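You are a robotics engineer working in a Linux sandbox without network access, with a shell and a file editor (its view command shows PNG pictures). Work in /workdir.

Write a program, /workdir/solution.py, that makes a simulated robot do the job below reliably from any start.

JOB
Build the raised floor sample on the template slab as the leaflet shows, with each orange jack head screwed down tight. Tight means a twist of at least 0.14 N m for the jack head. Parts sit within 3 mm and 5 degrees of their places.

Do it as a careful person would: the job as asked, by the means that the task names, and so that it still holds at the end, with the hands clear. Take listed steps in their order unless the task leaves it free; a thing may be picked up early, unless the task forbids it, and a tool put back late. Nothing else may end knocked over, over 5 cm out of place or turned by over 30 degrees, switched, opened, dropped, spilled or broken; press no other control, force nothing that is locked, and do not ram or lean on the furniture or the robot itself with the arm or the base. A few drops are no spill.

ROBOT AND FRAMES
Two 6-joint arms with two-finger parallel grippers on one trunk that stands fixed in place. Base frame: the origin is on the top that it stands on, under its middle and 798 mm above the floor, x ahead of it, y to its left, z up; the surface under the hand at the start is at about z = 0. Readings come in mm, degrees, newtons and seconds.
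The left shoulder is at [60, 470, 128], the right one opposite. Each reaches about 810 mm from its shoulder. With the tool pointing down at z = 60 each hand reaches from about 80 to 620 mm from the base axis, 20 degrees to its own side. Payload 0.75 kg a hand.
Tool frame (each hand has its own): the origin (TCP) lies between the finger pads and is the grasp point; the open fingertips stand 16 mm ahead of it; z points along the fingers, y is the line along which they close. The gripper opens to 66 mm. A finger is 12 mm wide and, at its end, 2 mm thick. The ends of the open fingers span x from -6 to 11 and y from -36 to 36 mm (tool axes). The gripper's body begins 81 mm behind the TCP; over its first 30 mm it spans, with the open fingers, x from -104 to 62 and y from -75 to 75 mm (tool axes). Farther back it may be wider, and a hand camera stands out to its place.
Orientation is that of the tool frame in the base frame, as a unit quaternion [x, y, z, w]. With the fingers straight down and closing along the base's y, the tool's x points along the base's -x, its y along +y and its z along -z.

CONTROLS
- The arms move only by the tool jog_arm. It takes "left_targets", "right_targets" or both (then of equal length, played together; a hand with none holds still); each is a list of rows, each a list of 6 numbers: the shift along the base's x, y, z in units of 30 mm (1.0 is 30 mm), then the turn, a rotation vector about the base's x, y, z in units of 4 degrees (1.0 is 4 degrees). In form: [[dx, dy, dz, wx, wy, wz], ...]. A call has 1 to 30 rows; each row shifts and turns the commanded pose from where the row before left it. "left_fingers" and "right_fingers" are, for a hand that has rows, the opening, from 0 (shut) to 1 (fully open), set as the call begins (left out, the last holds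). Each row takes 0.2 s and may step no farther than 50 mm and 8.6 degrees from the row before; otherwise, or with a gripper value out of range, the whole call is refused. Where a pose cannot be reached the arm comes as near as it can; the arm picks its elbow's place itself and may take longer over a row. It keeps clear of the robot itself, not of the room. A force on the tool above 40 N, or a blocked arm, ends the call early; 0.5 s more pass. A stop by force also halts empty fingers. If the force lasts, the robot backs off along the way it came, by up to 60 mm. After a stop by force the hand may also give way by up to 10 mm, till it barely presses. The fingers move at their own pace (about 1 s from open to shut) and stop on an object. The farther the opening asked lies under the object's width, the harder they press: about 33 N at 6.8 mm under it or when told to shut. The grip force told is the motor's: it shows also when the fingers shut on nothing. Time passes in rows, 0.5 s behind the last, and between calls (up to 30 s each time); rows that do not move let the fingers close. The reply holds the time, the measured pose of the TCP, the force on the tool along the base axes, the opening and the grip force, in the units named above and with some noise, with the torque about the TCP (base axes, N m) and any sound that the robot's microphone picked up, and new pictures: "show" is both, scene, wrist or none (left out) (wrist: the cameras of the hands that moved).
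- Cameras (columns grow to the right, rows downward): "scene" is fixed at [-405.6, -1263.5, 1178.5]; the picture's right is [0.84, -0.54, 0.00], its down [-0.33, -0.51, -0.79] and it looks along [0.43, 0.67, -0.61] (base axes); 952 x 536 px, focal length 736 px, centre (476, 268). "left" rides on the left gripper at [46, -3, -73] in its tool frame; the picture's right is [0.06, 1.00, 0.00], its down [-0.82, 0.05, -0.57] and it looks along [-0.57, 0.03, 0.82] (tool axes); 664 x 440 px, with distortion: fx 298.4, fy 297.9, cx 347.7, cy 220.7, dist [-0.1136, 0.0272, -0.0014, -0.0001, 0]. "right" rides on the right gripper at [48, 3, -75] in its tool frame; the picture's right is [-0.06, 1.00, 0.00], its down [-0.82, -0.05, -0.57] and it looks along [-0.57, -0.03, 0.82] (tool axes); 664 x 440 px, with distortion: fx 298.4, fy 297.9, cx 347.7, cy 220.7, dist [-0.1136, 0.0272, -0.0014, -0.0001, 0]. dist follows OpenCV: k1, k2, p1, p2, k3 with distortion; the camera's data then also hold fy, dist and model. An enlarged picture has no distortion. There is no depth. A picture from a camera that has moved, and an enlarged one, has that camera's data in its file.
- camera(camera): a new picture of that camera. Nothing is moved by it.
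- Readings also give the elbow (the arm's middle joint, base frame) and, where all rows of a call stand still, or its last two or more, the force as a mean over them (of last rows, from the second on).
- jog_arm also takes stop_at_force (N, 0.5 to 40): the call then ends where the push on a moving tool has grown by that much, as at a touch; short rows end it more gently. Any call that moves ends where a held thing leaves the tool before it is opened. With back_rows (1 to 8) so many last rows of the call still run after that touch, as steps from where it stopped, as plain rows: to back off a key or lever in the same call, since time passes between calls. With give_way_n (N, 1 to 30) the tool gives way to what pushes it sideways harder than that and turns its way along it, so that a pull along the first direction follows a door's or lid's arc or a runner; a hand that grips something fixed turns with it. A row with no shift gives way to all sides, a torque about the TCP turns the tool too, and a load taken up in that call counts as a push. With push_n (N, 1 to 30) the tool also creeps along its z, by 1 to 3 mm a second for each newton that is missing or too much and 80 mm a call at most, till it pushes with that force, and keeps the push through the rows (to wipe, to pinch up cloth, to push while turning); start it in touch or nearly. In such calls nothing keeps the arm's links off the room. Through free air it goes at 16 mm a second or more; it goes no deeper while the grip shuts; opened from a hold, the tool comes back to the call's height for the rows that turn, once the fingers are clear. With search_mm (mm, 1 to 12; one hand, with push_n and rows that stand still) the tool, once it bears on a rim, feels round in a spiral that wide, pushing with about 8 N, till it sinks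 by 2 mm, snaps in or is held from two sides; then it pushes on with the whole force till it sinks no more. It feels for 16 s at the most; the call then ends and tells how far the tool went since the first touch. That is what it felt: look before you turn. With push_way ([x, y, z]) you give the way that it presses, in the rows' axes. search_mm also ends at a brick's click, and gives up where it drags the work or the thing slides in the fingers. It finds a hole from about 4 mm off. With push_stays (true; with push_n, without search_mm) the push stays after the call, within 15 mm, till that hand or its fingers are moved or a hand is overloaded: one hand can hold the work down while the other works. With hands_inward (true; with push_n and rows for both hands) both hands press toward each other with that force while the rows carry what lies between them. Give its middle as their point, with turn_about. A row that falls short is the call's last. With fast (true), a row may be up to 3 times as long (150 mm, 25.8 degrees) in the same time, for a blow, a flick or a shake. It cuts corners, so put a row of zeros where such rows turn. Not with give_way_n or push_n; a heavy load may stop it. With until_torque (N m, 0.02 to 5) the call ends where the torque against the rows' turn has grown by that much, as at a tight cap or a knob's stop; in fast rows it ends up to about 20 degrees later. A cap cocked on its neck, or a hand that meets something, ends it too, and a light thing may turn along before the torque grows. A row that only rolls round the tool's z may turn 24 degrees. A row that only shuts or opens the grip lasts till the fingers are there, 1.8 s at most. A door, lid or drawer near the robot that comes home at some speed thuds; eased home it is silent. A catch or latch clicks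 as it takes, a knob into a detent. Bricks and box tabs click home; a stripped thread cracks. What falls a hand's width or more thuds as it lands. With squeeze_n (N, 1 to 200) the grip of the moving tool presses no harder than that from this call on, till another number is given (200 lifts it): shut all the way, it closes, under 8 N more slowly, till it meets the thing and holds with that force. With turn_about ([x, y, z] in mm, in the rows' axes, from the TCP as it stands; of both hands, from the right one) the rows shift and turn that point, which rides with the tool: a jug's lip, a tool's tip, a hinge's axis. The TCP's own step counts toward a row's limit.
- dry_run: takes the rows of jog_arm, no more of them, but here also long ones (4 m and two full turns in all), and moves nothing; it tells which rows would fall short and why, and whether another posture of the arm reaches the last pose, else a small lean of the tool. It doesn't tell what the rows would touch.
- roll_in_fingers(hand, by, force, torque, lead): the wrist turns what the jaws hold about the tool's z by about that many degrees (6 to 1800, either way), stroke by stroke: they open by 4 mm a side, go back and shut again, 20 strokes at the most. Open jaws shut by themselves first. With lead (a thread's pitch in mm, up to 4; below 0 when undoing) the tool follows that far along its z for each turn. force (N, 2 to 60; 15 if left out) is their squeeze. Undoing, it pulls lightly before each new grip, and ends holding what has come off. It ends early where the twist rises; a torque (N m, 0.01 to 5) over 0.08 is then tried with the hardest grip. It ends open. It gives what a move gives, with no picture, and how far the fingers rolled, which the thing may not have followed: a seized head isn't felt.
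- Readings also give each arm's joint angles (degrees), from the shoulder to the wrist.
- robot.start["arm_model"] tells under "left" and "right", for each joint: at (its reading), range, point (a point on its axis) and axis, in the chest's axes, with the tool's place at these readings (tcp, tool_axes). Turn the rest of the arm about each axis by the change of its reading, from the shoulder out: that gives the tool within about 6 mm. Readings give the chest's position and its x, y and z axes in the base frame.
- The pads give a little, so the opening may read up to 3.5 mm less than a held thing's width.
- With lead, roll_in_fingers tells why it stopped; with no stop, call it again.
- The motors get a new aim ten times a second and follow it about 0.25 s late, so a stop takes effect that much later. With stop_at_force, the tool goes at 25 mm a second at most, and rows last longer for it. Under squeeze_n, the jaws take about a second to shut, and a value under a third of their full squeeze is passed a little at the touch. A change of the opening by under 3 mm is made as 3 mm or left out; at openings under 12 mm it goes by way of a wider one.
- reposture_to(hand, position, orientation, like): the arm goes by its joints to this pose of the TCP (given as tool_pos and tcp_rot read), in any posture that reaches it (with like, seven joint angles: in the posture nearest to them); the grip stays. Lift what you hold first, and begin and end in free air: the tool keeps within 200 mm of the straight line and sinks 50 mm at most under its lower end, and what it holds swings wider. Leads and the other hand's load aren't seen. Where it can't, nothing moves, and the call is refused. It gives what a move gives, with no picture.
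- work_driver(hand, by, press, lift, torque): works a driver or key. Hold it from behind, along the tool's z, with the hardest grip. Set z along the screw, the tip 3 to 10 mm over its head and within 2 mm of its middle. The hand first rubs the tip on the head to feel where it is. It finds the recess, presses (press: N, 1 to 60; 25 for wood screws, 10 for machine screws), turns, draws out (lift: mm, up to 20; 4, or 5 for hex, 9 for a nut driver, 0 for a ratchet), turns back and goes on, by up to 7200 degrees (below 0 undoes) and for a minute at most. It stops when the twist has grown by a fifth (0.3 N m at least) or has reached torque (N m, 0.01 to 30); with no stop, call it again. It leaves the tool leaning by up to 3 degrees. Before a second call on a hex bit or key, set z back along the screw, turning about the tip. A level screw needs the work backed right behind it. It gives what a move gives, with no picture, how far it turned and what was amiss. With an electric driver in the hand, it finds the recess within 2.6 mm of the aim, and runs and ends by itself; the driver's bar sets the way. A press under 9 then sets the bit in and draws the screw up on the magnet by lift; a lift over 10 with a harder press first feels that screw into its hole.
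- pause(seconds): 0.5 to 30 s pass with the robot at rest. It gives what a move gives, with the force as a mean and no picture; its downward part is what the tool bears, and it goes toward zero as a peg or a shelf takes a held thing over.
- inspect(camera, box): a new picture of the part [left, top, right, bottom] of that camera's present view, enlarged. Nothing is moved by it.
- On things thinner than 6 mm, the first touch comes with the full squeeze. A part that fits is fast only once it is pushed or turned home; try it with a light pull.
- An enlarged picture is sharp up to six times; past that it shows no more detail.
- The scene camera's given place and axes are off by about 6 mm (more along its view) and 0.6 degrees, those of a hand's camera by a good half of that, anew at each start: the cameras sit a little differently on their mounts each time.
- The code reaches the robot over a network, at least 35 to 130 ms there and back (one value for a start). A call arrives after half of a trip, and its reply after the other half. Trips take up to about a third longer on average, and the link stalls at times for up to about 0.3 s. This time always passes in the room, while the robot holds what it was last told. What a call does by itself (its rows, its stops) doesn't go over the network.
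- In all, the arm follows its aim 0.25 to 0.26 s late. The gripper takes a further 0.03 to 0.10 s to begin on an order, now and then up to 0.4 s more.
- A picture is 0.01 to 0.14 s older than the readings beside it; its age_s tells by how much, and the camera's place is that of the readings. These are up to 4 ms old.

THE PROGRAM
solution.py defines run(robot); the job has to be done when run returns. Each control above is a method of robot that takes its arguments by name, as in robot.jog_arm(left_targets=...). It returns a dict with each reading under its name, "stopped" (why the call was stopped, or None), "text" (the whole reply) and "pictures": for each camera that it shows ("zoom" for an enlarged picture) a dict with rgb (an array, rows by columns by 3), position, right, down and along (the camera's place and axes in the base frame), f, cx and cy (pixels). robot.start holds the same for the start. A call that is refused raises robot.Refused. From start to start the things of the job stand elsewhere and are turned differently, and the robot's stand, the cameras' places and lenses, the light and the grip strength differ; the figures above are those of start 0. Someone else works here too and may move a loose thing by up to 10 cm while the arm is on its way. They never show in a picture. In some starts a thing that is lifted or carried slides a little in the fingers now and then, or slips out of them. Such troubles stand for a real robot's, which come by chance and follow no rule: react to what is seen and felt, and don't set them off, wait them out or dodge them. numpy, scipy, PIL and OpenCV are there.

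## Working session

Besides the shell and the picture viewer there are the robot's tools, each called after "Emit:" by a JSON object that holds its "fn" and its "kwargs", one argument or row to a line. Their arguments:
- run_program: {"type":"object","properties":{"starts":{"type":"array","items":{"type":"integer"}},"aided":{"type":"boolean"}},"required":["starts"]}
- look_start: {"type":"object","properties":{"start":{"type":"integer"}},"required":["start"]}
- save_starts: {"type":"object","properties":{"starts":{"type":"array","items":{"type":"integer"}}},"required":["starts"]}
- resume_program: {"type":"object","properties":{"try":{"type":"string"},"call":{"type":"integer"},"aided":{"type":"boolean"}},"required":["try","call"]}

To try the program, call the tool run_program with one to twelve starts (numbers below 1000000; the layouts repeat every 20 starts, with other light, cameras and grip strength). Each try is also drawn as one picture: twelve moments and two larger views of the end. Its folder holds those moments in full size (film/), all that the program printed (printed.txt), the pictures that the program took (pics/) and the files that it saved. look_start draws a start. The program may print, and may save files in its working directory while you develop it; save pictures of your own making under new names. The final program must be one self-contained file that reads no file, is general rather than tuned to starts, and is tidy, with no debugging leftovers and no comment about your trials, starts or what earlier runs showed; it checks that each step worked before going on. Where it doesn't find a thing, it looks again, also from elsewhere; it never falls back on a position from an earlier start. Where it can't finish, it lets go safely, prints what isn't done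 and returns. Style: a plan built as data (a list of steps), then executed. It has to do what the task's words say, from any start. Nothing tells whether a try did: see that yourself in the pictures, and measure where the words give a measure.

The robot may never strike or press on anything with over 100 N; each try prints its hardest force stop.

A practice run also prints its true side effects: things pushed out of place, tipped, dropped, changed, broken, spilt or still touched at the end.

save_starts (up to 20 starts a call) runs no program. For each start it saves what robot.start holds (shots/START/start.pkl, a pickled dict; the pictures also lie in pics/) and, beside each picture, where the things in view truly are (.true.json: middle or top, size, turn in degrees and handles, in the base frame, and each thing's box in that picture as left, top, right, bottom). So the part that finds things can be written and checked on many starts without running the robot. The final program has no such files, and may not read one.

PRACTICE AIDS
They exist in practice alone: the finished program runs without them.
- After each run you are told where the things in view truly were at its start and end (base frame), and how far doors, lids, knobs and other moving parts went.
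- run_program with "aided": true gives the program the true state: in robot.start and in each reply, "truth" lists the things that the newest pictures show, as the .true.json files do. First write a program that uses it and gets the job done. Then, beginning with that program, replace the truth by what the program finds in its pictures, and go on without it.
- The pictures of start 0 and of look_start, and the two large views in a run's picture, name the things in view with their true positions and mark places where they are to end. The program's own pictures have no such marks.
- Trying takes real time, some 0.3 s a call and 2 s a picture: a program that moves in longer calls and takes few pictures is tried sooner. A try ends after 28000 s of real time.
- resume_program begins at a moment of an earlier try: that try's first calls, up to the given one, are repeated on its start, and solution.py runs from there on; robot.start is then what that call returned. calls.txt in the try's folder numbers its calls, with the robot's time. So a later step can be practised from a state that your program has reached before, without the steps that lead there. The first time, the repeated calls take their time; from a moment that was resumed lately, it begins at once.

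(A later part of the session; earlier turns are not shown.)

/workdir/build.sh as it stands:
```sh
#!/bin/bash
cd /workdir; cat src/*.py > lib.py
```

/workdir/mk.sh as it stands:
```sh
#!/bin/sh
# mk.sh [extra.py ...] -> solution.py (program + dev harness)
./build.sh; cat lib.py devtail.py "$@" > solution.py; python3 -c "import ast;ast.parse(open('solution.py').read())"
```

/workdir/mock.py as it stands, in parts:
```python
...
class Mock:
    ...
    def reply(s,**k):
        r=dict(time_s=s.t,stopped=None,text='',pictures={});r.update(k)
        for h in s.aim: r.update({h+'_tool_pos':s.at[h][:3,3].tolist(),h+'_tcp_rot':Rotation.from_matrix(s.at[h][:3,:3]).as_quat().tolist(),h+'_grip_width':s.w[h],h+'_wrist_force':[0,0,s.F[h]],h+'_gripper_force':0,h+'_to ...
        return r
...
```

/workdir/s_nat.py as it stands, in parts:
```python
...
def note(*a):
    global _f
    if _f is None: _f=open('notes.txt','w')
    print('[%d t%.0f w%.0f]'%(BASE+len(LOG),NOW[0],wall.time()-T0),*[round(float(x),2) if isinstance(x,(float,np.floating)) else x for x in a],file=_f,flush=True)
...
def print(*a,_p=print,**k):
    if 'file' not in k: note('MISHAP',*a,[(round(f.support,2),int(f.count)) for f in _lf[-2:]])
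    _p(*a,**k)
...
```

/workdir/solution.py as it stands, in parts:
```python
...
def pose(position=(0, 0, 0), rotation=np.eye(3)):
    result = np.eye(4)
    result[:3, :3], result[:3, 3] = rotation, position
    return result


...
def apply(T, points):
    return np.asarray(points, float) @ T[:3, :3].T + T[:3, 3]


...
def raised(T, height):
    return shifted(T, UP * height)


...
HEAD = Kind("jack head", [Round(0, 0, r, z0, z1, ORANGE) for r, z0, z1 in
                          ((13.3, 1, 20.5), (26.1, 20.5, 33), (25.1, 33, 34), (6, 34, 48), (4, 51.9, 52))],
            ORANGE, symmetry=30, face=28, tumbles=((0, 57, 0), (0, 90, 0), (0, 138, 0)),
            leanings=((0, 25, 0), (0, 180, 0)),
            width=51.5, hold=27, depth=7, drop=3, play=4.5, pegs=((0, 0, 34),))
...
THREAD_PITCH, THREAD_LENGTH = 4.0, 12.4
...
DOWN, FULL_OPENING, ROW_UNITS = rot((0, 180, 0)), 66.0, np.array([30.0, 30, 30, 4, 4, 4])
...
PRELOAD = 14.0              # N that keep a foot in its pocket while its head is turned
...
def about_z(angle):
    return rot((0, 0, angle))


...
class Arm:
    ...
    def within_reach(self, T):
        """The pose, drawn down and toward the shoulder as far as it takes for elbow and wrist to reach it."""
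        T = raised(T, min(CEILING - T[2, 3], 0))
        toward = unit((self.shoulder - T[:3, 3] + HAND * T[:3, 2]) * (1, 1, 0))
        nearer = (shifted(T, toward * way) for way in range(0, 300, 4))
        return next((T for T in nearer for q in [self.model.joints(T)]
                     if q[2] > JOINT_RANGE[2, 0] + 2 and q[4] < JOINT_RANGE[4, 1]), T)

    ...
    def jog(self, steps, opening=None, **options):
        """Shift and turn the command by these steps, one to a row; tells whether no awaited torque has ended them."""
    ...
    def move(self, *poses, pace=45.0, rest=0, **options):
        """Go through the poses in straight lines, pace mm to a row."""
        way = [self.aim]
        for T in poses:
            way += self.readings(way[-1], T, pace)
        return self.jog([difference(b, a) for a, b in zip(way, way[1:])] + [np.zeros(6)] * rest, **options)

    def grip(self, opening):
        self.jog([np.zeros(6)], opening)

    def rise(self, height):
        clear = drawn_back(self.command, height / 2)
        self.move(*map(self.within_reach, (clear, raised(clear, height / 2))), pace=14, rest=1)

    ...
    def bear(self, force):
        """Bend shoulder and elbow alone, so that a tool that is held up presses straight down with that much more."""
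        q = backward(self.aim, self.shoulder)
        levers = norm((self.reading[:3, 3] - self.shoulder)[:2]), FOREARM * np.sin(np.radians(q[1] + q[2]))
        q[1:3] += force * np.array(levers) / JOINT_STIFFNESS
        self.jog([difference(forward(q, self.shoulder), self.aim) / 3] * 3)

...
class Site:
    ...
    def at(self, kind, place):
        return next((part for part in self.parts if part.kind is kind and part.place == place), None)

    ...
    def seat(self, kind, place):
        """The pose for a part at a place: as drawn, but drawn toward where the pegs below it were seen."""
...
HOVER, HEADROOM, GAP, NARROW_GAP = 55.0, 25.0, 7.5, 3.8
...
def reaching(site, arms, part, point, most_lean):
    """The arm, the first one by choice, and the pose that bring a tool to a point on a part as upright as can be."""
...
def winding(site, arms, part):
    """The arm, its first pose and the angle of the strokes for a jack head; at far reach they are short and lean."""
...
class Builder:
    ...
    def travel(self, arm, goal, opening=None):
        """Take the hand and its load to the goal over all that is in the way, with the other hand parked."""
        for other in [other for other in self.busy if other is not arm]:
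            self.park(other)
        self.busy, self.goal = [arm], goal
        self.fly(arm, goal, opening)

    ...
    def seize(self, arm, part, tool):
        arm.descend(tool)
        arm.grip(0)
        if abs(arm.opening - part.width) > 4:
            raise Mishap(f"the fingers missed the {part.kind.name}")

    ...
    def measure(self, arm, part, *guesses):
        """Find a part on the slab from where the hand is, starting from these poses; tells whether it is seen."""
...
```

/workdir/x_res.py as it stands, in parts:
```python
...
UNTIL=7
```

```bash
cd /workdir && python3 - <<'EOF'
import glob,cv2,numpy as np
ims=[]
for r in sorted(glob.glob('runs/025_*')):
    f=sorted(glob.glob(r+'/pics/*_zoom.png'),key=lambda p:int(p.split('/')[-1].split('_')[0]))[-1]
    im=cv2.resize(cv2.imread(f),(498,330),interpolation=cv2.INTER_AREA)
    cv2.putText(im,r[-3:],(5,22),0,0.8,(0,255,255),2);ims.append(im)
cv2.imwrite('v_a.png',np.vstack([np.hstack(ims[i:i+4]) for i in (0,4,8)]))
ims=[]
for s in (161,162,163,179):
    r='runs/025_start%d'%s
    fs=sorted(glob.glob(r+'/pics/*_zoom.png'),key=lambda p:int(p.split('/')[-1].split('_')[0]))
    row=[]
    for f in (fs[-18],fs[-16],fs[-14],fs[-12]):
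        im=cv2.resize(cv2.imread(f),(498,330),interpolation=cv2.INTER_AREA)
        cv2.putText(im,'%d %s'%(s,f.split('/')[-1][:3]),(5,22),0,0.8,(0,255,255),2);row.append(im)
    ims.append(np.hstack(row))
cv2.imwrite('v_b.png',np.vstack(ims))
EOF
```

```text
(no output)
```

View /workdir/v_a.png

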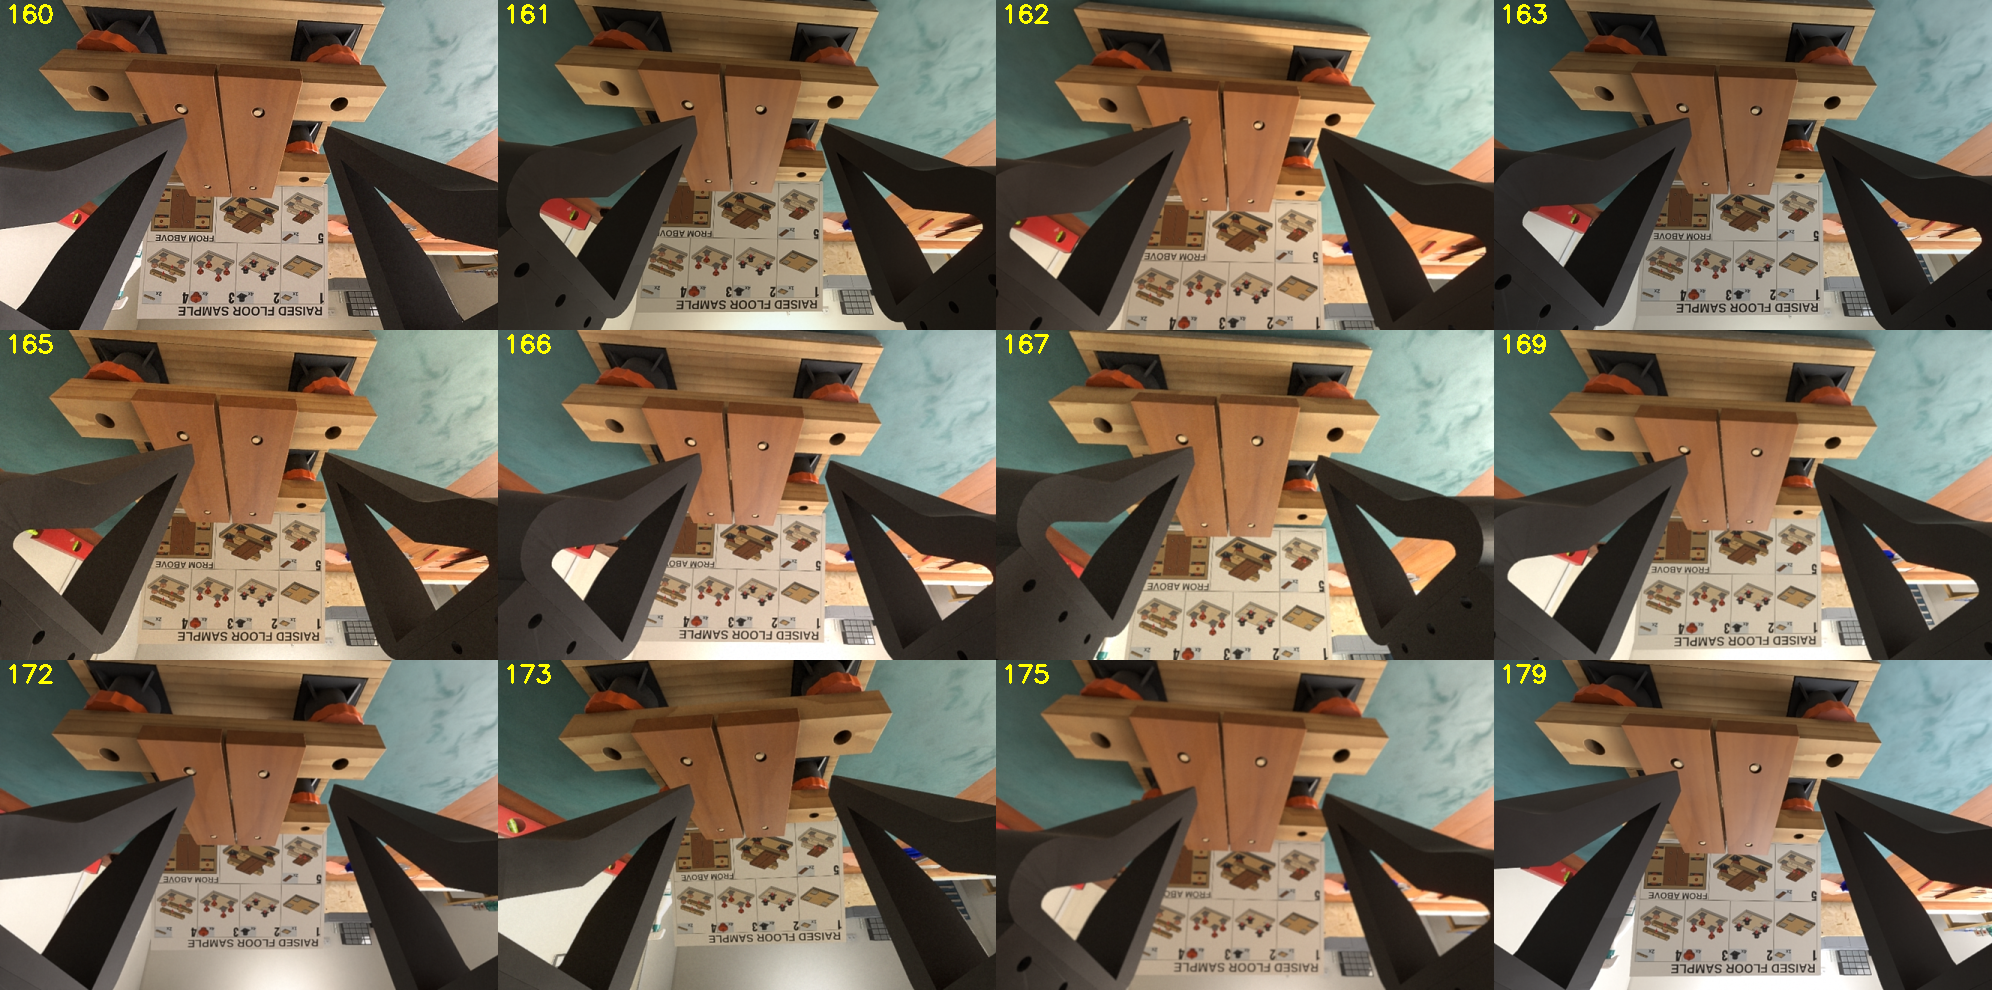

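View /workdir/v_b.png

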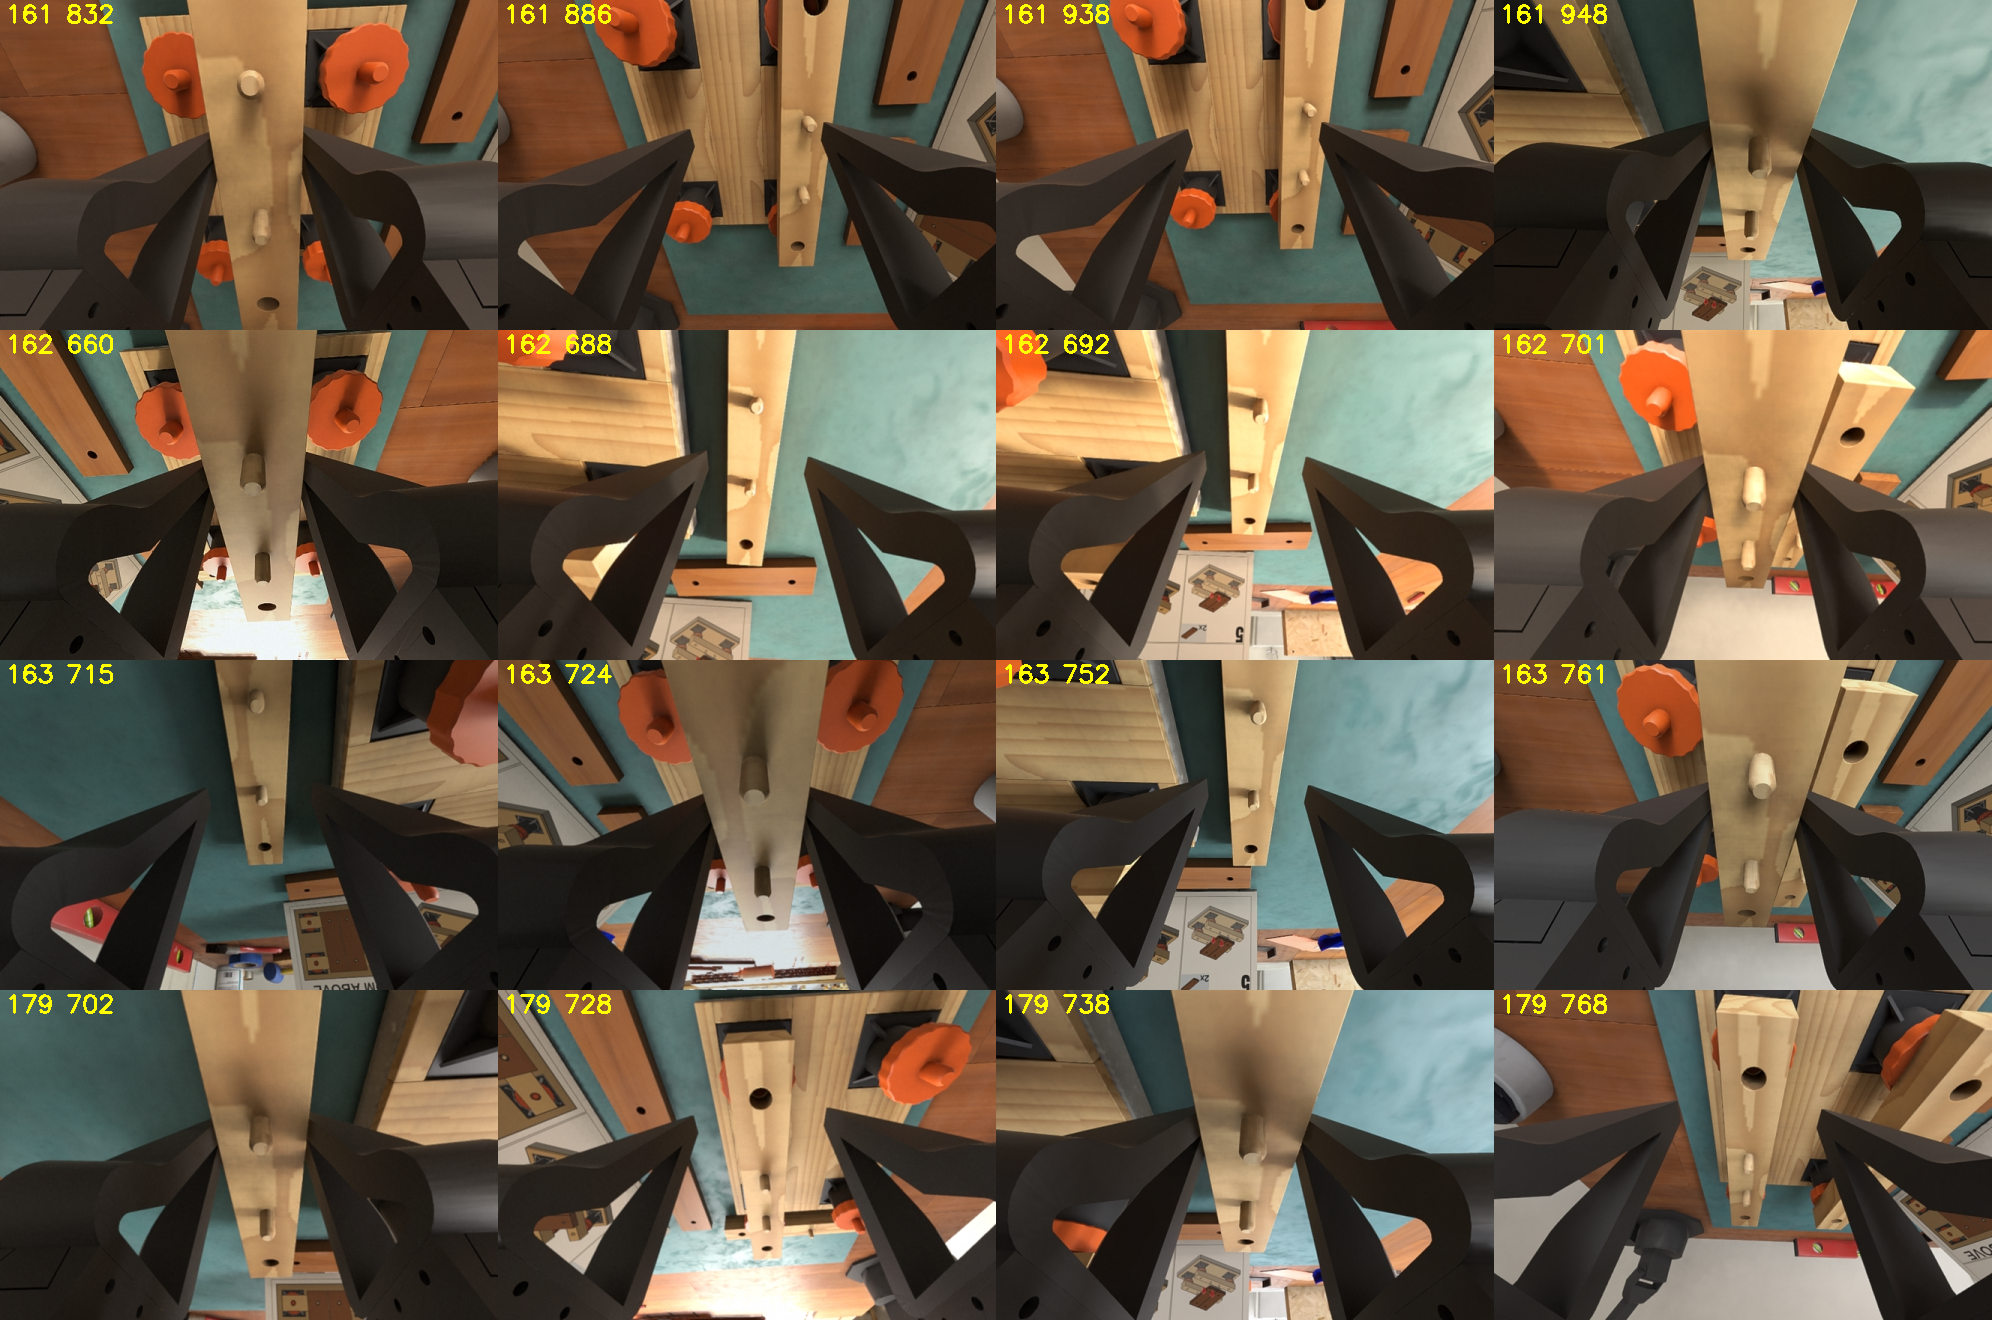

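```bash
cd /workdir && cat devtail.py; grep -n "STEP" runs/023_start144/notes.txt; grep -n "stroke" runs/023_start144/notes.txt | cut -c1-260 | head -8; cat x_drop.py | head -40
```

```text
# ================= dev harness
import time as wall, pickle, base64, zlib, traceback, sys
np.set_printoptions(suppress=True,precision=1,linewidth=220)
LOG=[];_f=None;MAXCALLS=1800;MAXWALL=5400;MAXSTOPS=10;STOPS=[];T0=wall.time();NOW=[0.];RESUME=None;UNTIL=99;BASE=0
class Watchdog(BaseException): pass
def note(*a):
    global _f
    if _f is None: _f=open('notes.txt','w')
    print('[%d t%.0f w%.0f]'%(BASE+len(LOG),NOW[0],wall.time()-T0),*[round(float(x),2) if isinstance(x,(float,np.floating)) else x for x in a],file=_f,flush=True)
class Logged:
    def __init__(s,robot): s._r=robot;s.start=robot.start;s.Refused=robot.Refused
    def __getattr__(s,name):
        f=getattr(s._r,name)
        def call(**k):
            if len(LOG)>MAXCALLS or len(STOPS)>MAXSTOPS or wall.time()-T0>MAXWALL: raise Watchdog()
            w=wall.time();r=f(**k);NOW[0]=r.get('time_s',NOW[0])
            if 'force' in str(r.get('stopped')): STOPS.append(1)
            d={a:b for a,b in r.items() if a not in('pictures','arm_model')};d['wall']=wall.time()-w
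            LOG.append((BASE+len(LOG)+1,name,k,d,{c:{a:b for a,b in p.items() if a!='rgb'} for c,p in r.get('pictures',{}).items()}))
            e={k:v for k,v in r.items() if k not in('stopped','text','time_s','pictures','truth','chest position','chest axes') and not k.startswith(('left_','right_')) and 'allow a turn' not in k}
            if name!='inspect' and (r.get('stopped') or e): note('   !',name,r.get('stopped'),e)
            return r
        return call
def P6(T): return np.r_[T[:3,3],tilt_of(T),yaw_of(T)]
def spy(owner,name,after,before=None):
    f=getattr(owner,name) if owner else globals()[name]
    def g(*a,**k):
        if before: before(*a,**k)
        r=f(*a,**k)
        if after: after(r,*a,**k)
        return r
    setattr(owner,name,g) if owner else globals().__setitem__(name,g)
def lean(T): return 180-tilt_of(T)
_ss=[]
spy(Arm,'sight_slab',lambda r,a,*_:_ss.append(round(r.support,2)))
spy(Arm,'sight_fingers',lambda r,a,*_:note('  fingers',[(round(f.support,2),*difference(f.M,np.eye(4))[:3].round(1).tolist()) for f in _lf]))
spy(Builder,'gauge',lambda r,b,*_:[note('  slab',_ss[:7],_ss[-7:])]+[note('cal',a.name,a.model.values,'n',len(a.sightings),'slab',P6(b.site.slab.T)) for a in b.arms])
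spy(Builder,'survey',lambda r,b,*_:note('  has',sum(p.place is None for p in b.site.parts),' | '.join('%s %s t%d'%(p.kind.name[-6:],p.middle[:2].round(),tilt_of(p.T)) for p in b.site.parts if p.place is None)))
spy(Site,'search',lambda r,s,v,k,*_:note('   search',k.name,' | '.join('%.2f(%.2f) %s t%d'%(f.score,f.support,f.middle.round(),tilt_of(f.T)) for f in r if f.score>.45)))
spy(None,'allot',lambda w,*_:note('  way',w.cost,w.arm.name,P6(w.part.T),'lean',lean(w.pick),lean(w.put),'yaw',round(wrap(yaw_of(w.pick)+180)),round(wrap(yaw_of(w.put)+180)),'grip',w.grip[:3,3],'leeway',w.arm.leeway(w.pick),w.arm.leeway(w.put)))
spy(None,'righting',lambda w,*_:note('  righting',w.cost,w.arm.name,'lean',lean(w.pick),lean(w.grip)))
spy(None,'shifting',lambda w,*_:note('  shifting',w.cost,w.arm.name))
spy(None,'reaching',lambda r,*_:note('  reaching',r[0].name,P6(r[1])))
spy(None,'setting_down',lambda r,s,a,p,h,o:note('  setting_down',r[0],r[1] is not None and (P6(r[1]@h),lean(r[1]))))
spy(Arm,'descend',lambda r,a,g:note('  down',difference(a.tool,g),'F',a.thrust))
spy(Builder,'take',lambda r,b,a,*_:note('  took',a.opening,a.reply[a.name+'_gripper_force']))
_ex=[0]
spy(Builder,'examine',lambda r,b,v:note('  held',r,difference(inv(_ex[0])@b.hold.T,np.eye(4)),'w',b.hold.arm.opening),lambda b,v:_ex.__setitem__(0,b.hold.T))
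_in=[0]
spy(None,'refit',lambda r,v,k,T,*_:_in[0] or note('    refit',k.name,r[1],difference(r[0],T)))
spy(None,'search',lambda *a,**k:_in.__setitem__(0,0),lambda *a,**k:_in.__setitem__(0,1))
_lf=[]
spy(Site,'pin_down',lambda r,s,v,p,g:(_in.__setitem__(0,0),note('   pin_down',p.kind.name,r[1],apply(r[0],p.kind.middle).round(),'t%d'%tilt_of(r[0]))),lambda *a,**k:_in.__setitem__(0,1))
spy(Site,'strike_off',None,lambda s,p:note('  strike_off',p.middle.round()))
spy(None,'fit',lambda r,*a,**k:(_lf.append(r),_lf.__setitem__(slice(None),_lf[-6:])))
spy(Site,'locate',lambda r,s,v,p:note('    locate',[(round(f.support,2),int(f.count)) for f in _lf[-2:]],'slab',P6(s.slab.T),'corr',np.r_[apply(r,p.middle)-p.middle,rotvec(r)]),lambda *a:_lf.clear())
_hist=[]
spy(Arm,'jog',lambda r,a,*_,**k:_hist.append((a.tool,a.thrust)))
spy(Arm,'lower',lambda r,a,g,*_:note('  lower',r,' '.join('%.1f,%.1f,%.1f,%.1f:%.0f'%(*difference(T,g)[[0,1,2,5]],F) for T,F in _hist[-14:])),lambda *a:_hist.clear())
spy(Builder,'measure',lambda r,b,a,p,*g:note('  measured',r,p.kind.name,P6(inv(b.site.slab.T)@p.T)))
spy(None,'winding',lambda r,*_:note('  winding',r[0].name,P6(r[1]),r[2]))
_tw=[]
spy(Arm,'turn',lambda r,a,ang,**k:_tw.append('%d:%.2f,%.0f,%.1f'%(a.reply[a.name+'_joint angles'][6],a.twist,a.thrust,a.tool[2,3])))
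spy(Arm,'stroke',lambda r,a,*_:note('  stroke',r[0],r[1],'w',a.opening,' '.join(_tw)),lambda a,*_:(_tw.clear(),_tw.append('z%.1f'%a.tool[2,3])))
spy(Builder,'press',None,lambda *a:note('  press'))
spy(Builder,'set_down',None,lambda *a:note('  set_down'))
spy(Builder,'refind',None,lambda *a:note('  refind'))
def print(*a,_p=print,**k):
    if 'file' not in k: note('MISHAP',*a,[(round(f.support,2),int(f.count)) for f in _lf[-2:]])
    _p(*a,**k)
def snapshot(b):
    return dict(arms=[(a.model.values,a.mount,a.aim,a.gains,{k:v for k,v in a.lens.items() if k!='rgb'}) for a in b.arms],busy=[b.arms.index(a) for a in b.busy],
                ground=b.site.ground[1],slab=b.site.slab.T,parts=[(LAYERS.index(p.kind),p.T,p.sight,p.place,p.way and (b.arms.index(p.way.arm),p.way.put)) for p in b.site.parts],call=BASE+len(LOG))
def restore(b,s):
    for a,(v,m,aim,g,lens) in zip(b.arms,s['arms']): a.mount=m;a.model=Calibration(v,a.shoulder,m);a.aim=aim;a.gains=g
    b.busy=[b.arms[i] for i in s['busy']];b.site=Site(s['ground']);b.site.slab.T=s['slab'];b.site.parts=[Part(LAYERS[k],T,si,pl,w and Way(0,arm=b.arms[w[0]],put=w[1])) for k,T,si,pl,w in s['parts']]
SNAPS={};_attempt=Builder.attempt
def attempt(b,step):
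    global BASE
    i=[s is step for s in PLAN].index(True)
    if RESUME:
        if i<RESUME['step']: return True
        if i==RESUME['step']: restore(b,RESUME);BASE=RESUME['call']
    if i>=UNTIL: return True
    if b.site: SNAPS[i]=dict(snapshot(b),step=i)
    note('STEP',i,step);ok=_attempt(b,step)
    return ok
Builder.attempt=attempt
_run=run
def run(robot):
    if RESUME:
        robot.start['pictures']={n:dict(a[4],rgb=np.zeros((440,664,3),np.uint8)) for n,a in zip(('right','left'),RESUME['arms'])}
    try: _run(Logged(robot))
    except BaseException: print(traceback.format_exc()[-700:])
    finally:
        note('END');pickle.dump(LOG,open('log.pkl','wb'));pickle.dump(SNAPS,open('snaps.pkl','wb'))
1:[0 t0 w0] STEP 0 gauge slab
7:[44 t80 w226] STEP 1 set jack foot at (60, 95)
59:[89 t174 w461] STEP 2 set jack foot at (-60, 95)
78:[117 t204 w518] STEP 3 set jack foot at (60, -95)
91:[147 t237 w575] STEP 4 set jack foot at (-60, -95)
104:[175 t266 w630] STEP 5 set jack head at (60, -95)
117:[203 t299 w683] STEP 6 screw jack head at (60, -95)
139:[278 t444 w880] STEP 7 set jack head at (-60, -95)
152:[306 t476 w929] STEP 8 screw jack head at (-60, -95)
174:[377 t618 w1148] STEP 9 set jack head at (60, 95)
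187:[403 t648 w1195] STEP 10 screw jack head at (60, 95)
209:[474 t789 w1397] STEP 11 set jack head at (-60, 95)
241:[547 t893 w1540] STEP 12 screw jack head at (-60, 95)
263:[622 t1038 w1744] STEP 13 set batten at (60, 0)
278:[659 t1080 w1816] STEP 14 set batten at (-60, 0)
322:[743 t1199 w2018] STEP 15 set floorboard at (0, 28.5)
337:[778 t1238 w2072] STEP 16 set floorboard at (0, -28.5)
362:[828 t1306 w2190] STEP 17 check floorboard at (0, 28.5)
126:[220 t330 w728]   stroke 300.44 False w 51.2 z89.1 -153:0.07,16,88.8 -151:0.05,16,88.7 -147:0.03,16,88.8 144:0.05,13,85.5
128:[237 t366 w773]   stroke 300.62 False w 49.9 z83.4 -154:0.04,19,83.0 -150:0.02,18,82.9 -148:0.05,18,82.9 144:0.04,13,79.2
130:[254 t402 w821]   stroke 300.38 False w 48.6 z76.9 -153:0.03,15,76.4 -150:0.06,15,76.5 -147:0.05,15,76.5 144:0.05,12,73.0
133:[274 t437 w871]   stroke 179.77 True w 49.9 z76.8 -153:0.00,16,76.5 -150:0.01,16,76.5 -147:0.03,17,76.4 22:-0.07,3,74.5 22:0.29,14,74.3 23:0.67,12,74.2
161:[321 t506 w976]   stroke 300.6 False w 49.9 z86.9 -153:0.08,16,86.5 -150:0.02,17,86.4 -147:0.04,16,86.3 145:0.02,11,82.9
163:[337 t542 w1029]   stroke 300.22 False w 49.6 z84.8 -153:0.05,19,84.6 -150:0.01,19,84.6 -147:0.04,18,84.5 145:0.04,10,80.2
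165:[353 t577 w1080]   stroke 300.33 False w 49.6 z80.0 -153:0.09,17,79.8 -150:0.02,16,79.7 -147:-0.01,16,79.7 145:0.02,13,75.9
168:[373 t612 w1140]   stroke 180.4 True w 49.9 z77.3 -153:0.02,18,76.8 -150:0.01,18,76.7 -147:0.00,17,76.7 20:-0.10,5,74.6 21:0.21,12,74.3 24:0.28,12,74.2 25:0.58,10,74.2

# ---- dev only: let go of the load on its way, to practise the recovery
import random
RND=random.Random();ARMED=[None];DROPS=[0];SEEN=[];WHEN={'jack foot':RND.randrange(14),'jack head':RND.randrange(10),'batten':RND.randrange(2),'floorboard':RND.randrange(3)}
_ins=Builder.insert;_jog=Arm.jog
def insert(b,way,place):
    k=way.part.kind;n=SEEN.count(k.name);SEEN.append(k.name)
    ARMED[0]=(RND.uniform(.45,1.),b) if n==WHEN[k.name] else None
    try: return _ins(b,way,place)
    finally: ARMED[0]=None
def jog(a,steps,opening=None,**k):
    if not ARMED[0] or ARMED[0][1].hold is None or ARMED[0][1].hold.arm is not a: return _jog(a,steps,opening,**k)
    (f,b),ARMED[0]=ARMED[0],None;n=max(1,int(f*(len(steps)-1)));w=a.opening
    _jog(a,steps[:n]);b.hold.follow();DROPS.append(b.hold.part.kind.name);note('FORCED DROP',f,P6(inv(b.site.slab.T)@b.hold.part.T))
    _jog(a,list(steps[n:n+1])+[np.zeros(6)],66 if w<45 else w+12);_jog(a,[np.zeros(6)],0)
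    raise Mishap('forced drop')
Builder.insert=insert;Arm.jog=jog;MAXCALLS=1900;MAXWALL=3500
```

```bash
cd /workdir && python3 - <<'EOF'
import glob,re
v=[]
for f in sorted(glob.glob('runs/023_*/notes.txt')):
    for l in open(f):
        if ' stroke ' in l and ' True ' in l: v.append(float(l.split()[-1].split(':')[1].split(',')[0]))
print(len(v),min(v),sorted(v)[len(v)//2],max(v))
EOF
ls x_*.py *.sh; grep -l RESUME *.py *.sh | head
```

```text
48 0.34 0.46 0.74
build.sh
mk.sh
nn.sh
nt.sh
x_drop.py
x_res.py
x_twist.py
devtail.py
mkres.py
s_drop.py
s_nat.py
x_res.py
```

```bash
cd /workdir && cat mkres.py; head -c 300 x_res.py; echo; cat x_twist.py; ls -d runs/* | tail -20; ls -d runs/*res* 2>/dev/null
```

```text
import sys,pickle,base64,zlib
s=pickle.load(open('runs/%s/snaps.pkl'%sys.argv[1],'rb'))[int(sys.argv[2])]
open('x_res.py','w').write("RESUME=pickle.loads(zlib.decompress(base64.b64decode(%r)))\nUNTIL=%s\n"%(base64.b64encode(zlib.compress(pickle.dumps(s))),sys.argv[3] if len(sys.argv)>3 else 99))
print('call',s['call'])
RESUME=pickle.loads(zlib.decompress(base64.b64decode(b'eJzNV3s8lNsappB0kyTaXUhKN7SLrZK1anIvUpp0kYYZIUxmRjXCmRQZhiY+l27a7tUOpQsJ6ysqIUWoXS5jkrZLDZIubudjtPf5nbO37Wz7d35n/TEz6/2e9b3P873vs2Z9HKlIoxkSg8MX0+RJURjuTMwO09TkKXl4uR9ga9k70hk0LXcvN5YLhcGgsDHeRHsGzZHuwWQxvBxZWATGkx5EYrxxHlQxJAKzkAjASJIO2AlsC6ZpI
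TWIST=6
runs/023_start146
runs/023_start148
runs/023_start151
runs/023_start152
runs/023_start153
runs/023_start154
runs/023_start157
runs/023_start158
runs/025_start160
runs/025_start161
runs/025_start162
runs/025_start163
runs/025_start165
runs/025_start166
runs/025_start167
runs/025_start169
runs/025_start172
runs/025_start173
runs/025_start175
runs/025_start179
```

```bash
cd /workdir && for f in runs/023_*/notes.txt; do echo $f $(grep " stroke .* True " $f | awk '{print $1, $NF}' | tr '\n' ' ') "| $(grep 'STEP 13' $f | cut -d' ' -f1)"; done
```

```text
runs/023_start140/notes.txt [336 26:0.44,15,73.5 [437 25:0.39,11,74.2 [537 -27:0.63,14,76.8 [637 -26:0.74,15,75.1 | [641
runs/023_start141/notes.txt [319 31:0.38,15,71.6 [417 29:0.40,14,73.9 [515 -31:0.52,13,72.7 [616 -34:0.54,12,73.3 | [620
runs/023_start143/notes.txt [321 28:0.45,11,72.0 [419 29:0.35,10,74.6 [521 -30:0.61,13,74.3 [621 -31:0.52,12,74.7 | [625
runs/023_start144/notes.txt [274 23:0.67,12,74.2 [373 25:0.58,10,74.2 [470 -23:0.54,11,72.6 [618 -26:0.50,14,75.6 | [622
runs/023_start146/notes.txt [332 29:0.46,16,70.7 [429 30:0.42,13,74.0 [527 -37:0.47,11,73.2 [630 -39:0.63,13,73.9 | [634
runs/023_start148/notes.txt [273 32:0.41,15,74.2 [371 33:0.74,11,73.5 [468 -34:0.49,12,74.8 [569 -32:0.37,12,73.5 | [573
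runs/023_start151/notes.txt [280 28:0.64,12,75.7 [377 28:0.41,12,73.4 [473 -27:0.52,11,73.9 [574 -31:0.69,10,73.1 | [578
runs/023_start152/notes.txt [334 29:0.44,14,73.3 [433 30:0.35,12,74.3 [618 55:0.45,10,74.0 [716 -30:0.36,14,76.6 | [720
runs/023_start153/notes.txt [291 29:0.40,14,72.2 [389 31:0.59,13,73.6 [487 30:0.37,12,74.6 [593 -29:0.53,15,76.1 | [597
runs/023_start154/notes.txt [292 31:0.43,15,74.6 [412 31:0.34,14,74.8 [510 -25:0.41,16,73.0 [612 -26:0.63,12,74.7 | [616
runs/023_start157/notes.txt [271 32:0.45,11,72.6 [369 33:0.64,10,73.7 [507 29:0.38,12,68.3 [605 -26:0.45,11,74.1 | [609
runs/023_start158/notes.txt [275 33:0.46,15,73.3 [373 34:0.40,12,74.6 [477 -25:0.40,13,75.3 [603 -27:0.48,12,74.0 | [607
```

```bash
cd /workdir && python3 mkres.py 023_start154 13 && cat > x_undo.py <<'EOF'

def undo(b,step):
    for place in [(x,y,0) for y in (-95,95) for x in (60,-60)]:
        part=b.site.at(HEAD,place)
        arm,tool,sweep=winding(b.site,b.busy_first,part)
        _,look=reaching(b.site,[arm],part,tool[:3,3],10)
        b.travel(arm,arm.within_reach(raised(look,HOVER)),FULL_OPENING);b.measure(arm,part,part.T)
        home=raised(b.site.seat(HEAD,place),-THREAD_LENGTH)
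        grasp=pose(apply(home,(0,0,HEAD.hold-2)),about_z(-170)@tool[:3,:3])
        arm.move(arm.within_reach(raised(grasp,42)));b.seize(arm,part,grasp);arm.bear(PRELOAD)
        out=[]
        for i in range(22):
            arm.jog([np.r_[0,0,0,0,0,1.0 if i<16 else 4.0]]);out.append('%.0f:%.2f'%(arm.reply[arm.name+'_joint angles'][6],arm.twist))
        note('UNDO',place,' '.join(out))
        arm.bear(-0.6*PRELOAD);arm.grip(FULL_OPENING);arm.rise(HOVER)
Builder.set=undo;UNTIL=14
EOF
./mk.sh x_res.py x_undo.py; tail -c 200 solution.py
```

```text
call 616
%.0f:%.2f'%(arm.reply[arm.name+'_joint angles'][6],arm.twist))
        note('UNDO',place,' '.join(out))
        arm.bear(-0.6*PRELOAD);arm.grip(FULL_OPENING);arm.rise(HOVER)
Builder.set=undo;UNTIL=14
```

Emit:
{"fn": "resume_program", "kwargs": {
  "try": "023_start154",
  "call": 616
}}

```text
start 154: the program ran to its end; ended at 1107 s after 141 calls; force stops 0; side effects: none; picture: runs/026_start154/film.png
truly, at the start (base frame, mm): jack foot middle [530.0, 310.0, 29.0], turned 104.0 degrees; jack foot middle [550.0, -320.0, 29.0], turned -138.0 degrees; jack foot middle [285.0, 255.0, 29.0], turned -90.0 degrees; jack foot middle [316.0, -368.0, 29.0], turned 150.0 degrees; pine batten middle [350.0, -225.0, 31.0], turned 0.0 degrees; drilled floorboard middle [530.0, -140.0, 17.0], turned 0.0 degrees; pine batten middle [350.0, 165.0, 31.0], turned 0.0 degrees; drilled floorboard middle [530.0, 80.0, 17.0], turned 0.0 degrees; jack head middle [406.0, 395.0, 35.0], turned -78.0 degrees; jack head middle [423.0, -446.0, 35.0], turned -4.0 degrees; jack head middle [370.0, 250.0, 35.0], turned 117.0 degrees; jack head middle [325.0, -499.0, 25.0], turned -104.0 degrees; template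 slab middle [345.0, -30.0, 22.0], turned -90.0 degrees; teal work board middle [495.0, -30.0, 5.0], turned -90.0 degrees; leaflet middle [684.0, -30.0, 142.0], turned -90.0 degrees
truly, at the end (base frame, mm): jack foot middle [404.0, 65.0, 49.0], turned 1.0 degrees; jack foot middle [284.0, -125.0, 49.0], turned 1.0 degrees; jack foot middle [284.0, 65.0, 49.0], turned -89.0 degrees; jack foot middle [404.0, -125.0, 49.0], turned -89.0 degrees; pine batten middle [350.0, -225.0, 31.0], turned 0.0 degrees; drilled floorboard middle [530.0, -140.0, 17.0], turned 0.0 degrees; pine batten middle [350.0, 165.0, 31.0], turned 0.0 degrees; drilled floorboard middle [530.0, 80.0, 17.0], turned 0.0 degrees; jack head middle [404.0, 65.0, 76.0], turned -130.0 degrees; jack head middle [404.0, -125.0, 76.0], turned 122.0 degrees; jack head middle [284.0, 65.0, 76.0], turned -175.0 degrees; jack head middle [284.0, -125.0, 76.0], turned 88.0 degrees
```

```bash
cd /workdir && cp final_024.py solution.py; grep UNDO runs/026_start154/notes.txt; md5sum solution.py runs/025_start160/solution.py
```

```text
[648 t1002 w1526] UNDO (60, -95, 0) 19:-0.03 19:-0.17 19:-0.21 18:-0.29 17:-0.29 16:-0.30 15:-0.30 14:-0.28 13:-0.28 12:-0.29 11:-0.26 10:-0.30 9:-0.32 8:-0.28 7:-0.24 6:-0.25 2:-0.23 -2:-0.20 -6:-0.12 -10:-0.10 -14:-0.06 -18:-0.06
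[682 t1032 w1582] UNDO (-60, -95, 0) 20:-0.02 20:-0.15 19:-0.30 18:-0.31 18:-0.31 16:-0.31 15:-0.31 15:-0.29 14:-0.32 12:-0.34 11:-0.26 11:-0.27 10:-0.30 9:-0.22 8:-0.26 7:-0.24 3:-0.23 -1:-0.17 -5:-0.18 -9:-0.10 -13:-0.08 -16:-0.08
[718 t1068 w1653] UNDO (60, 95, 0) -16:-0.08 -15:-0.23 -14:-0.27 -14:-0.27 -13:-0.28 -12:-0.26 -11:-0.34 -10:-0.28 -9:-0.31 -8:-0.28 -7:-0.24 -6:-0.27 -5:-0.23 -4:-0.24 -3:-0.28 -2:-0.24 3:-0.19 7:-0.14 11:-0.11 15:-0.09 19:-0.11 23:-0.07
[752 t1099 w1715] UNDO (-60, 95, 0) -15:-0.12 -15:-0.18 -14:-0.29 -13:-0.30 -13:-0.29 -11:-0.30 -11:-0.32 -10:-0.28 -8:-0.32 -7:-0.30 -7:-0.33 -6:-0.30 -5:-0.27 -4:-0.25 -2:-0.26 -2:-0.27 3:-0.18 7:-0.19 11:-0.14 15:-0.08 19:-0.07 23:-0.08
420147bcece46309461303184da4dc9b  solution.py
420147bcece46309461303184da4dc9b  runs/025_start160/solution.py
```

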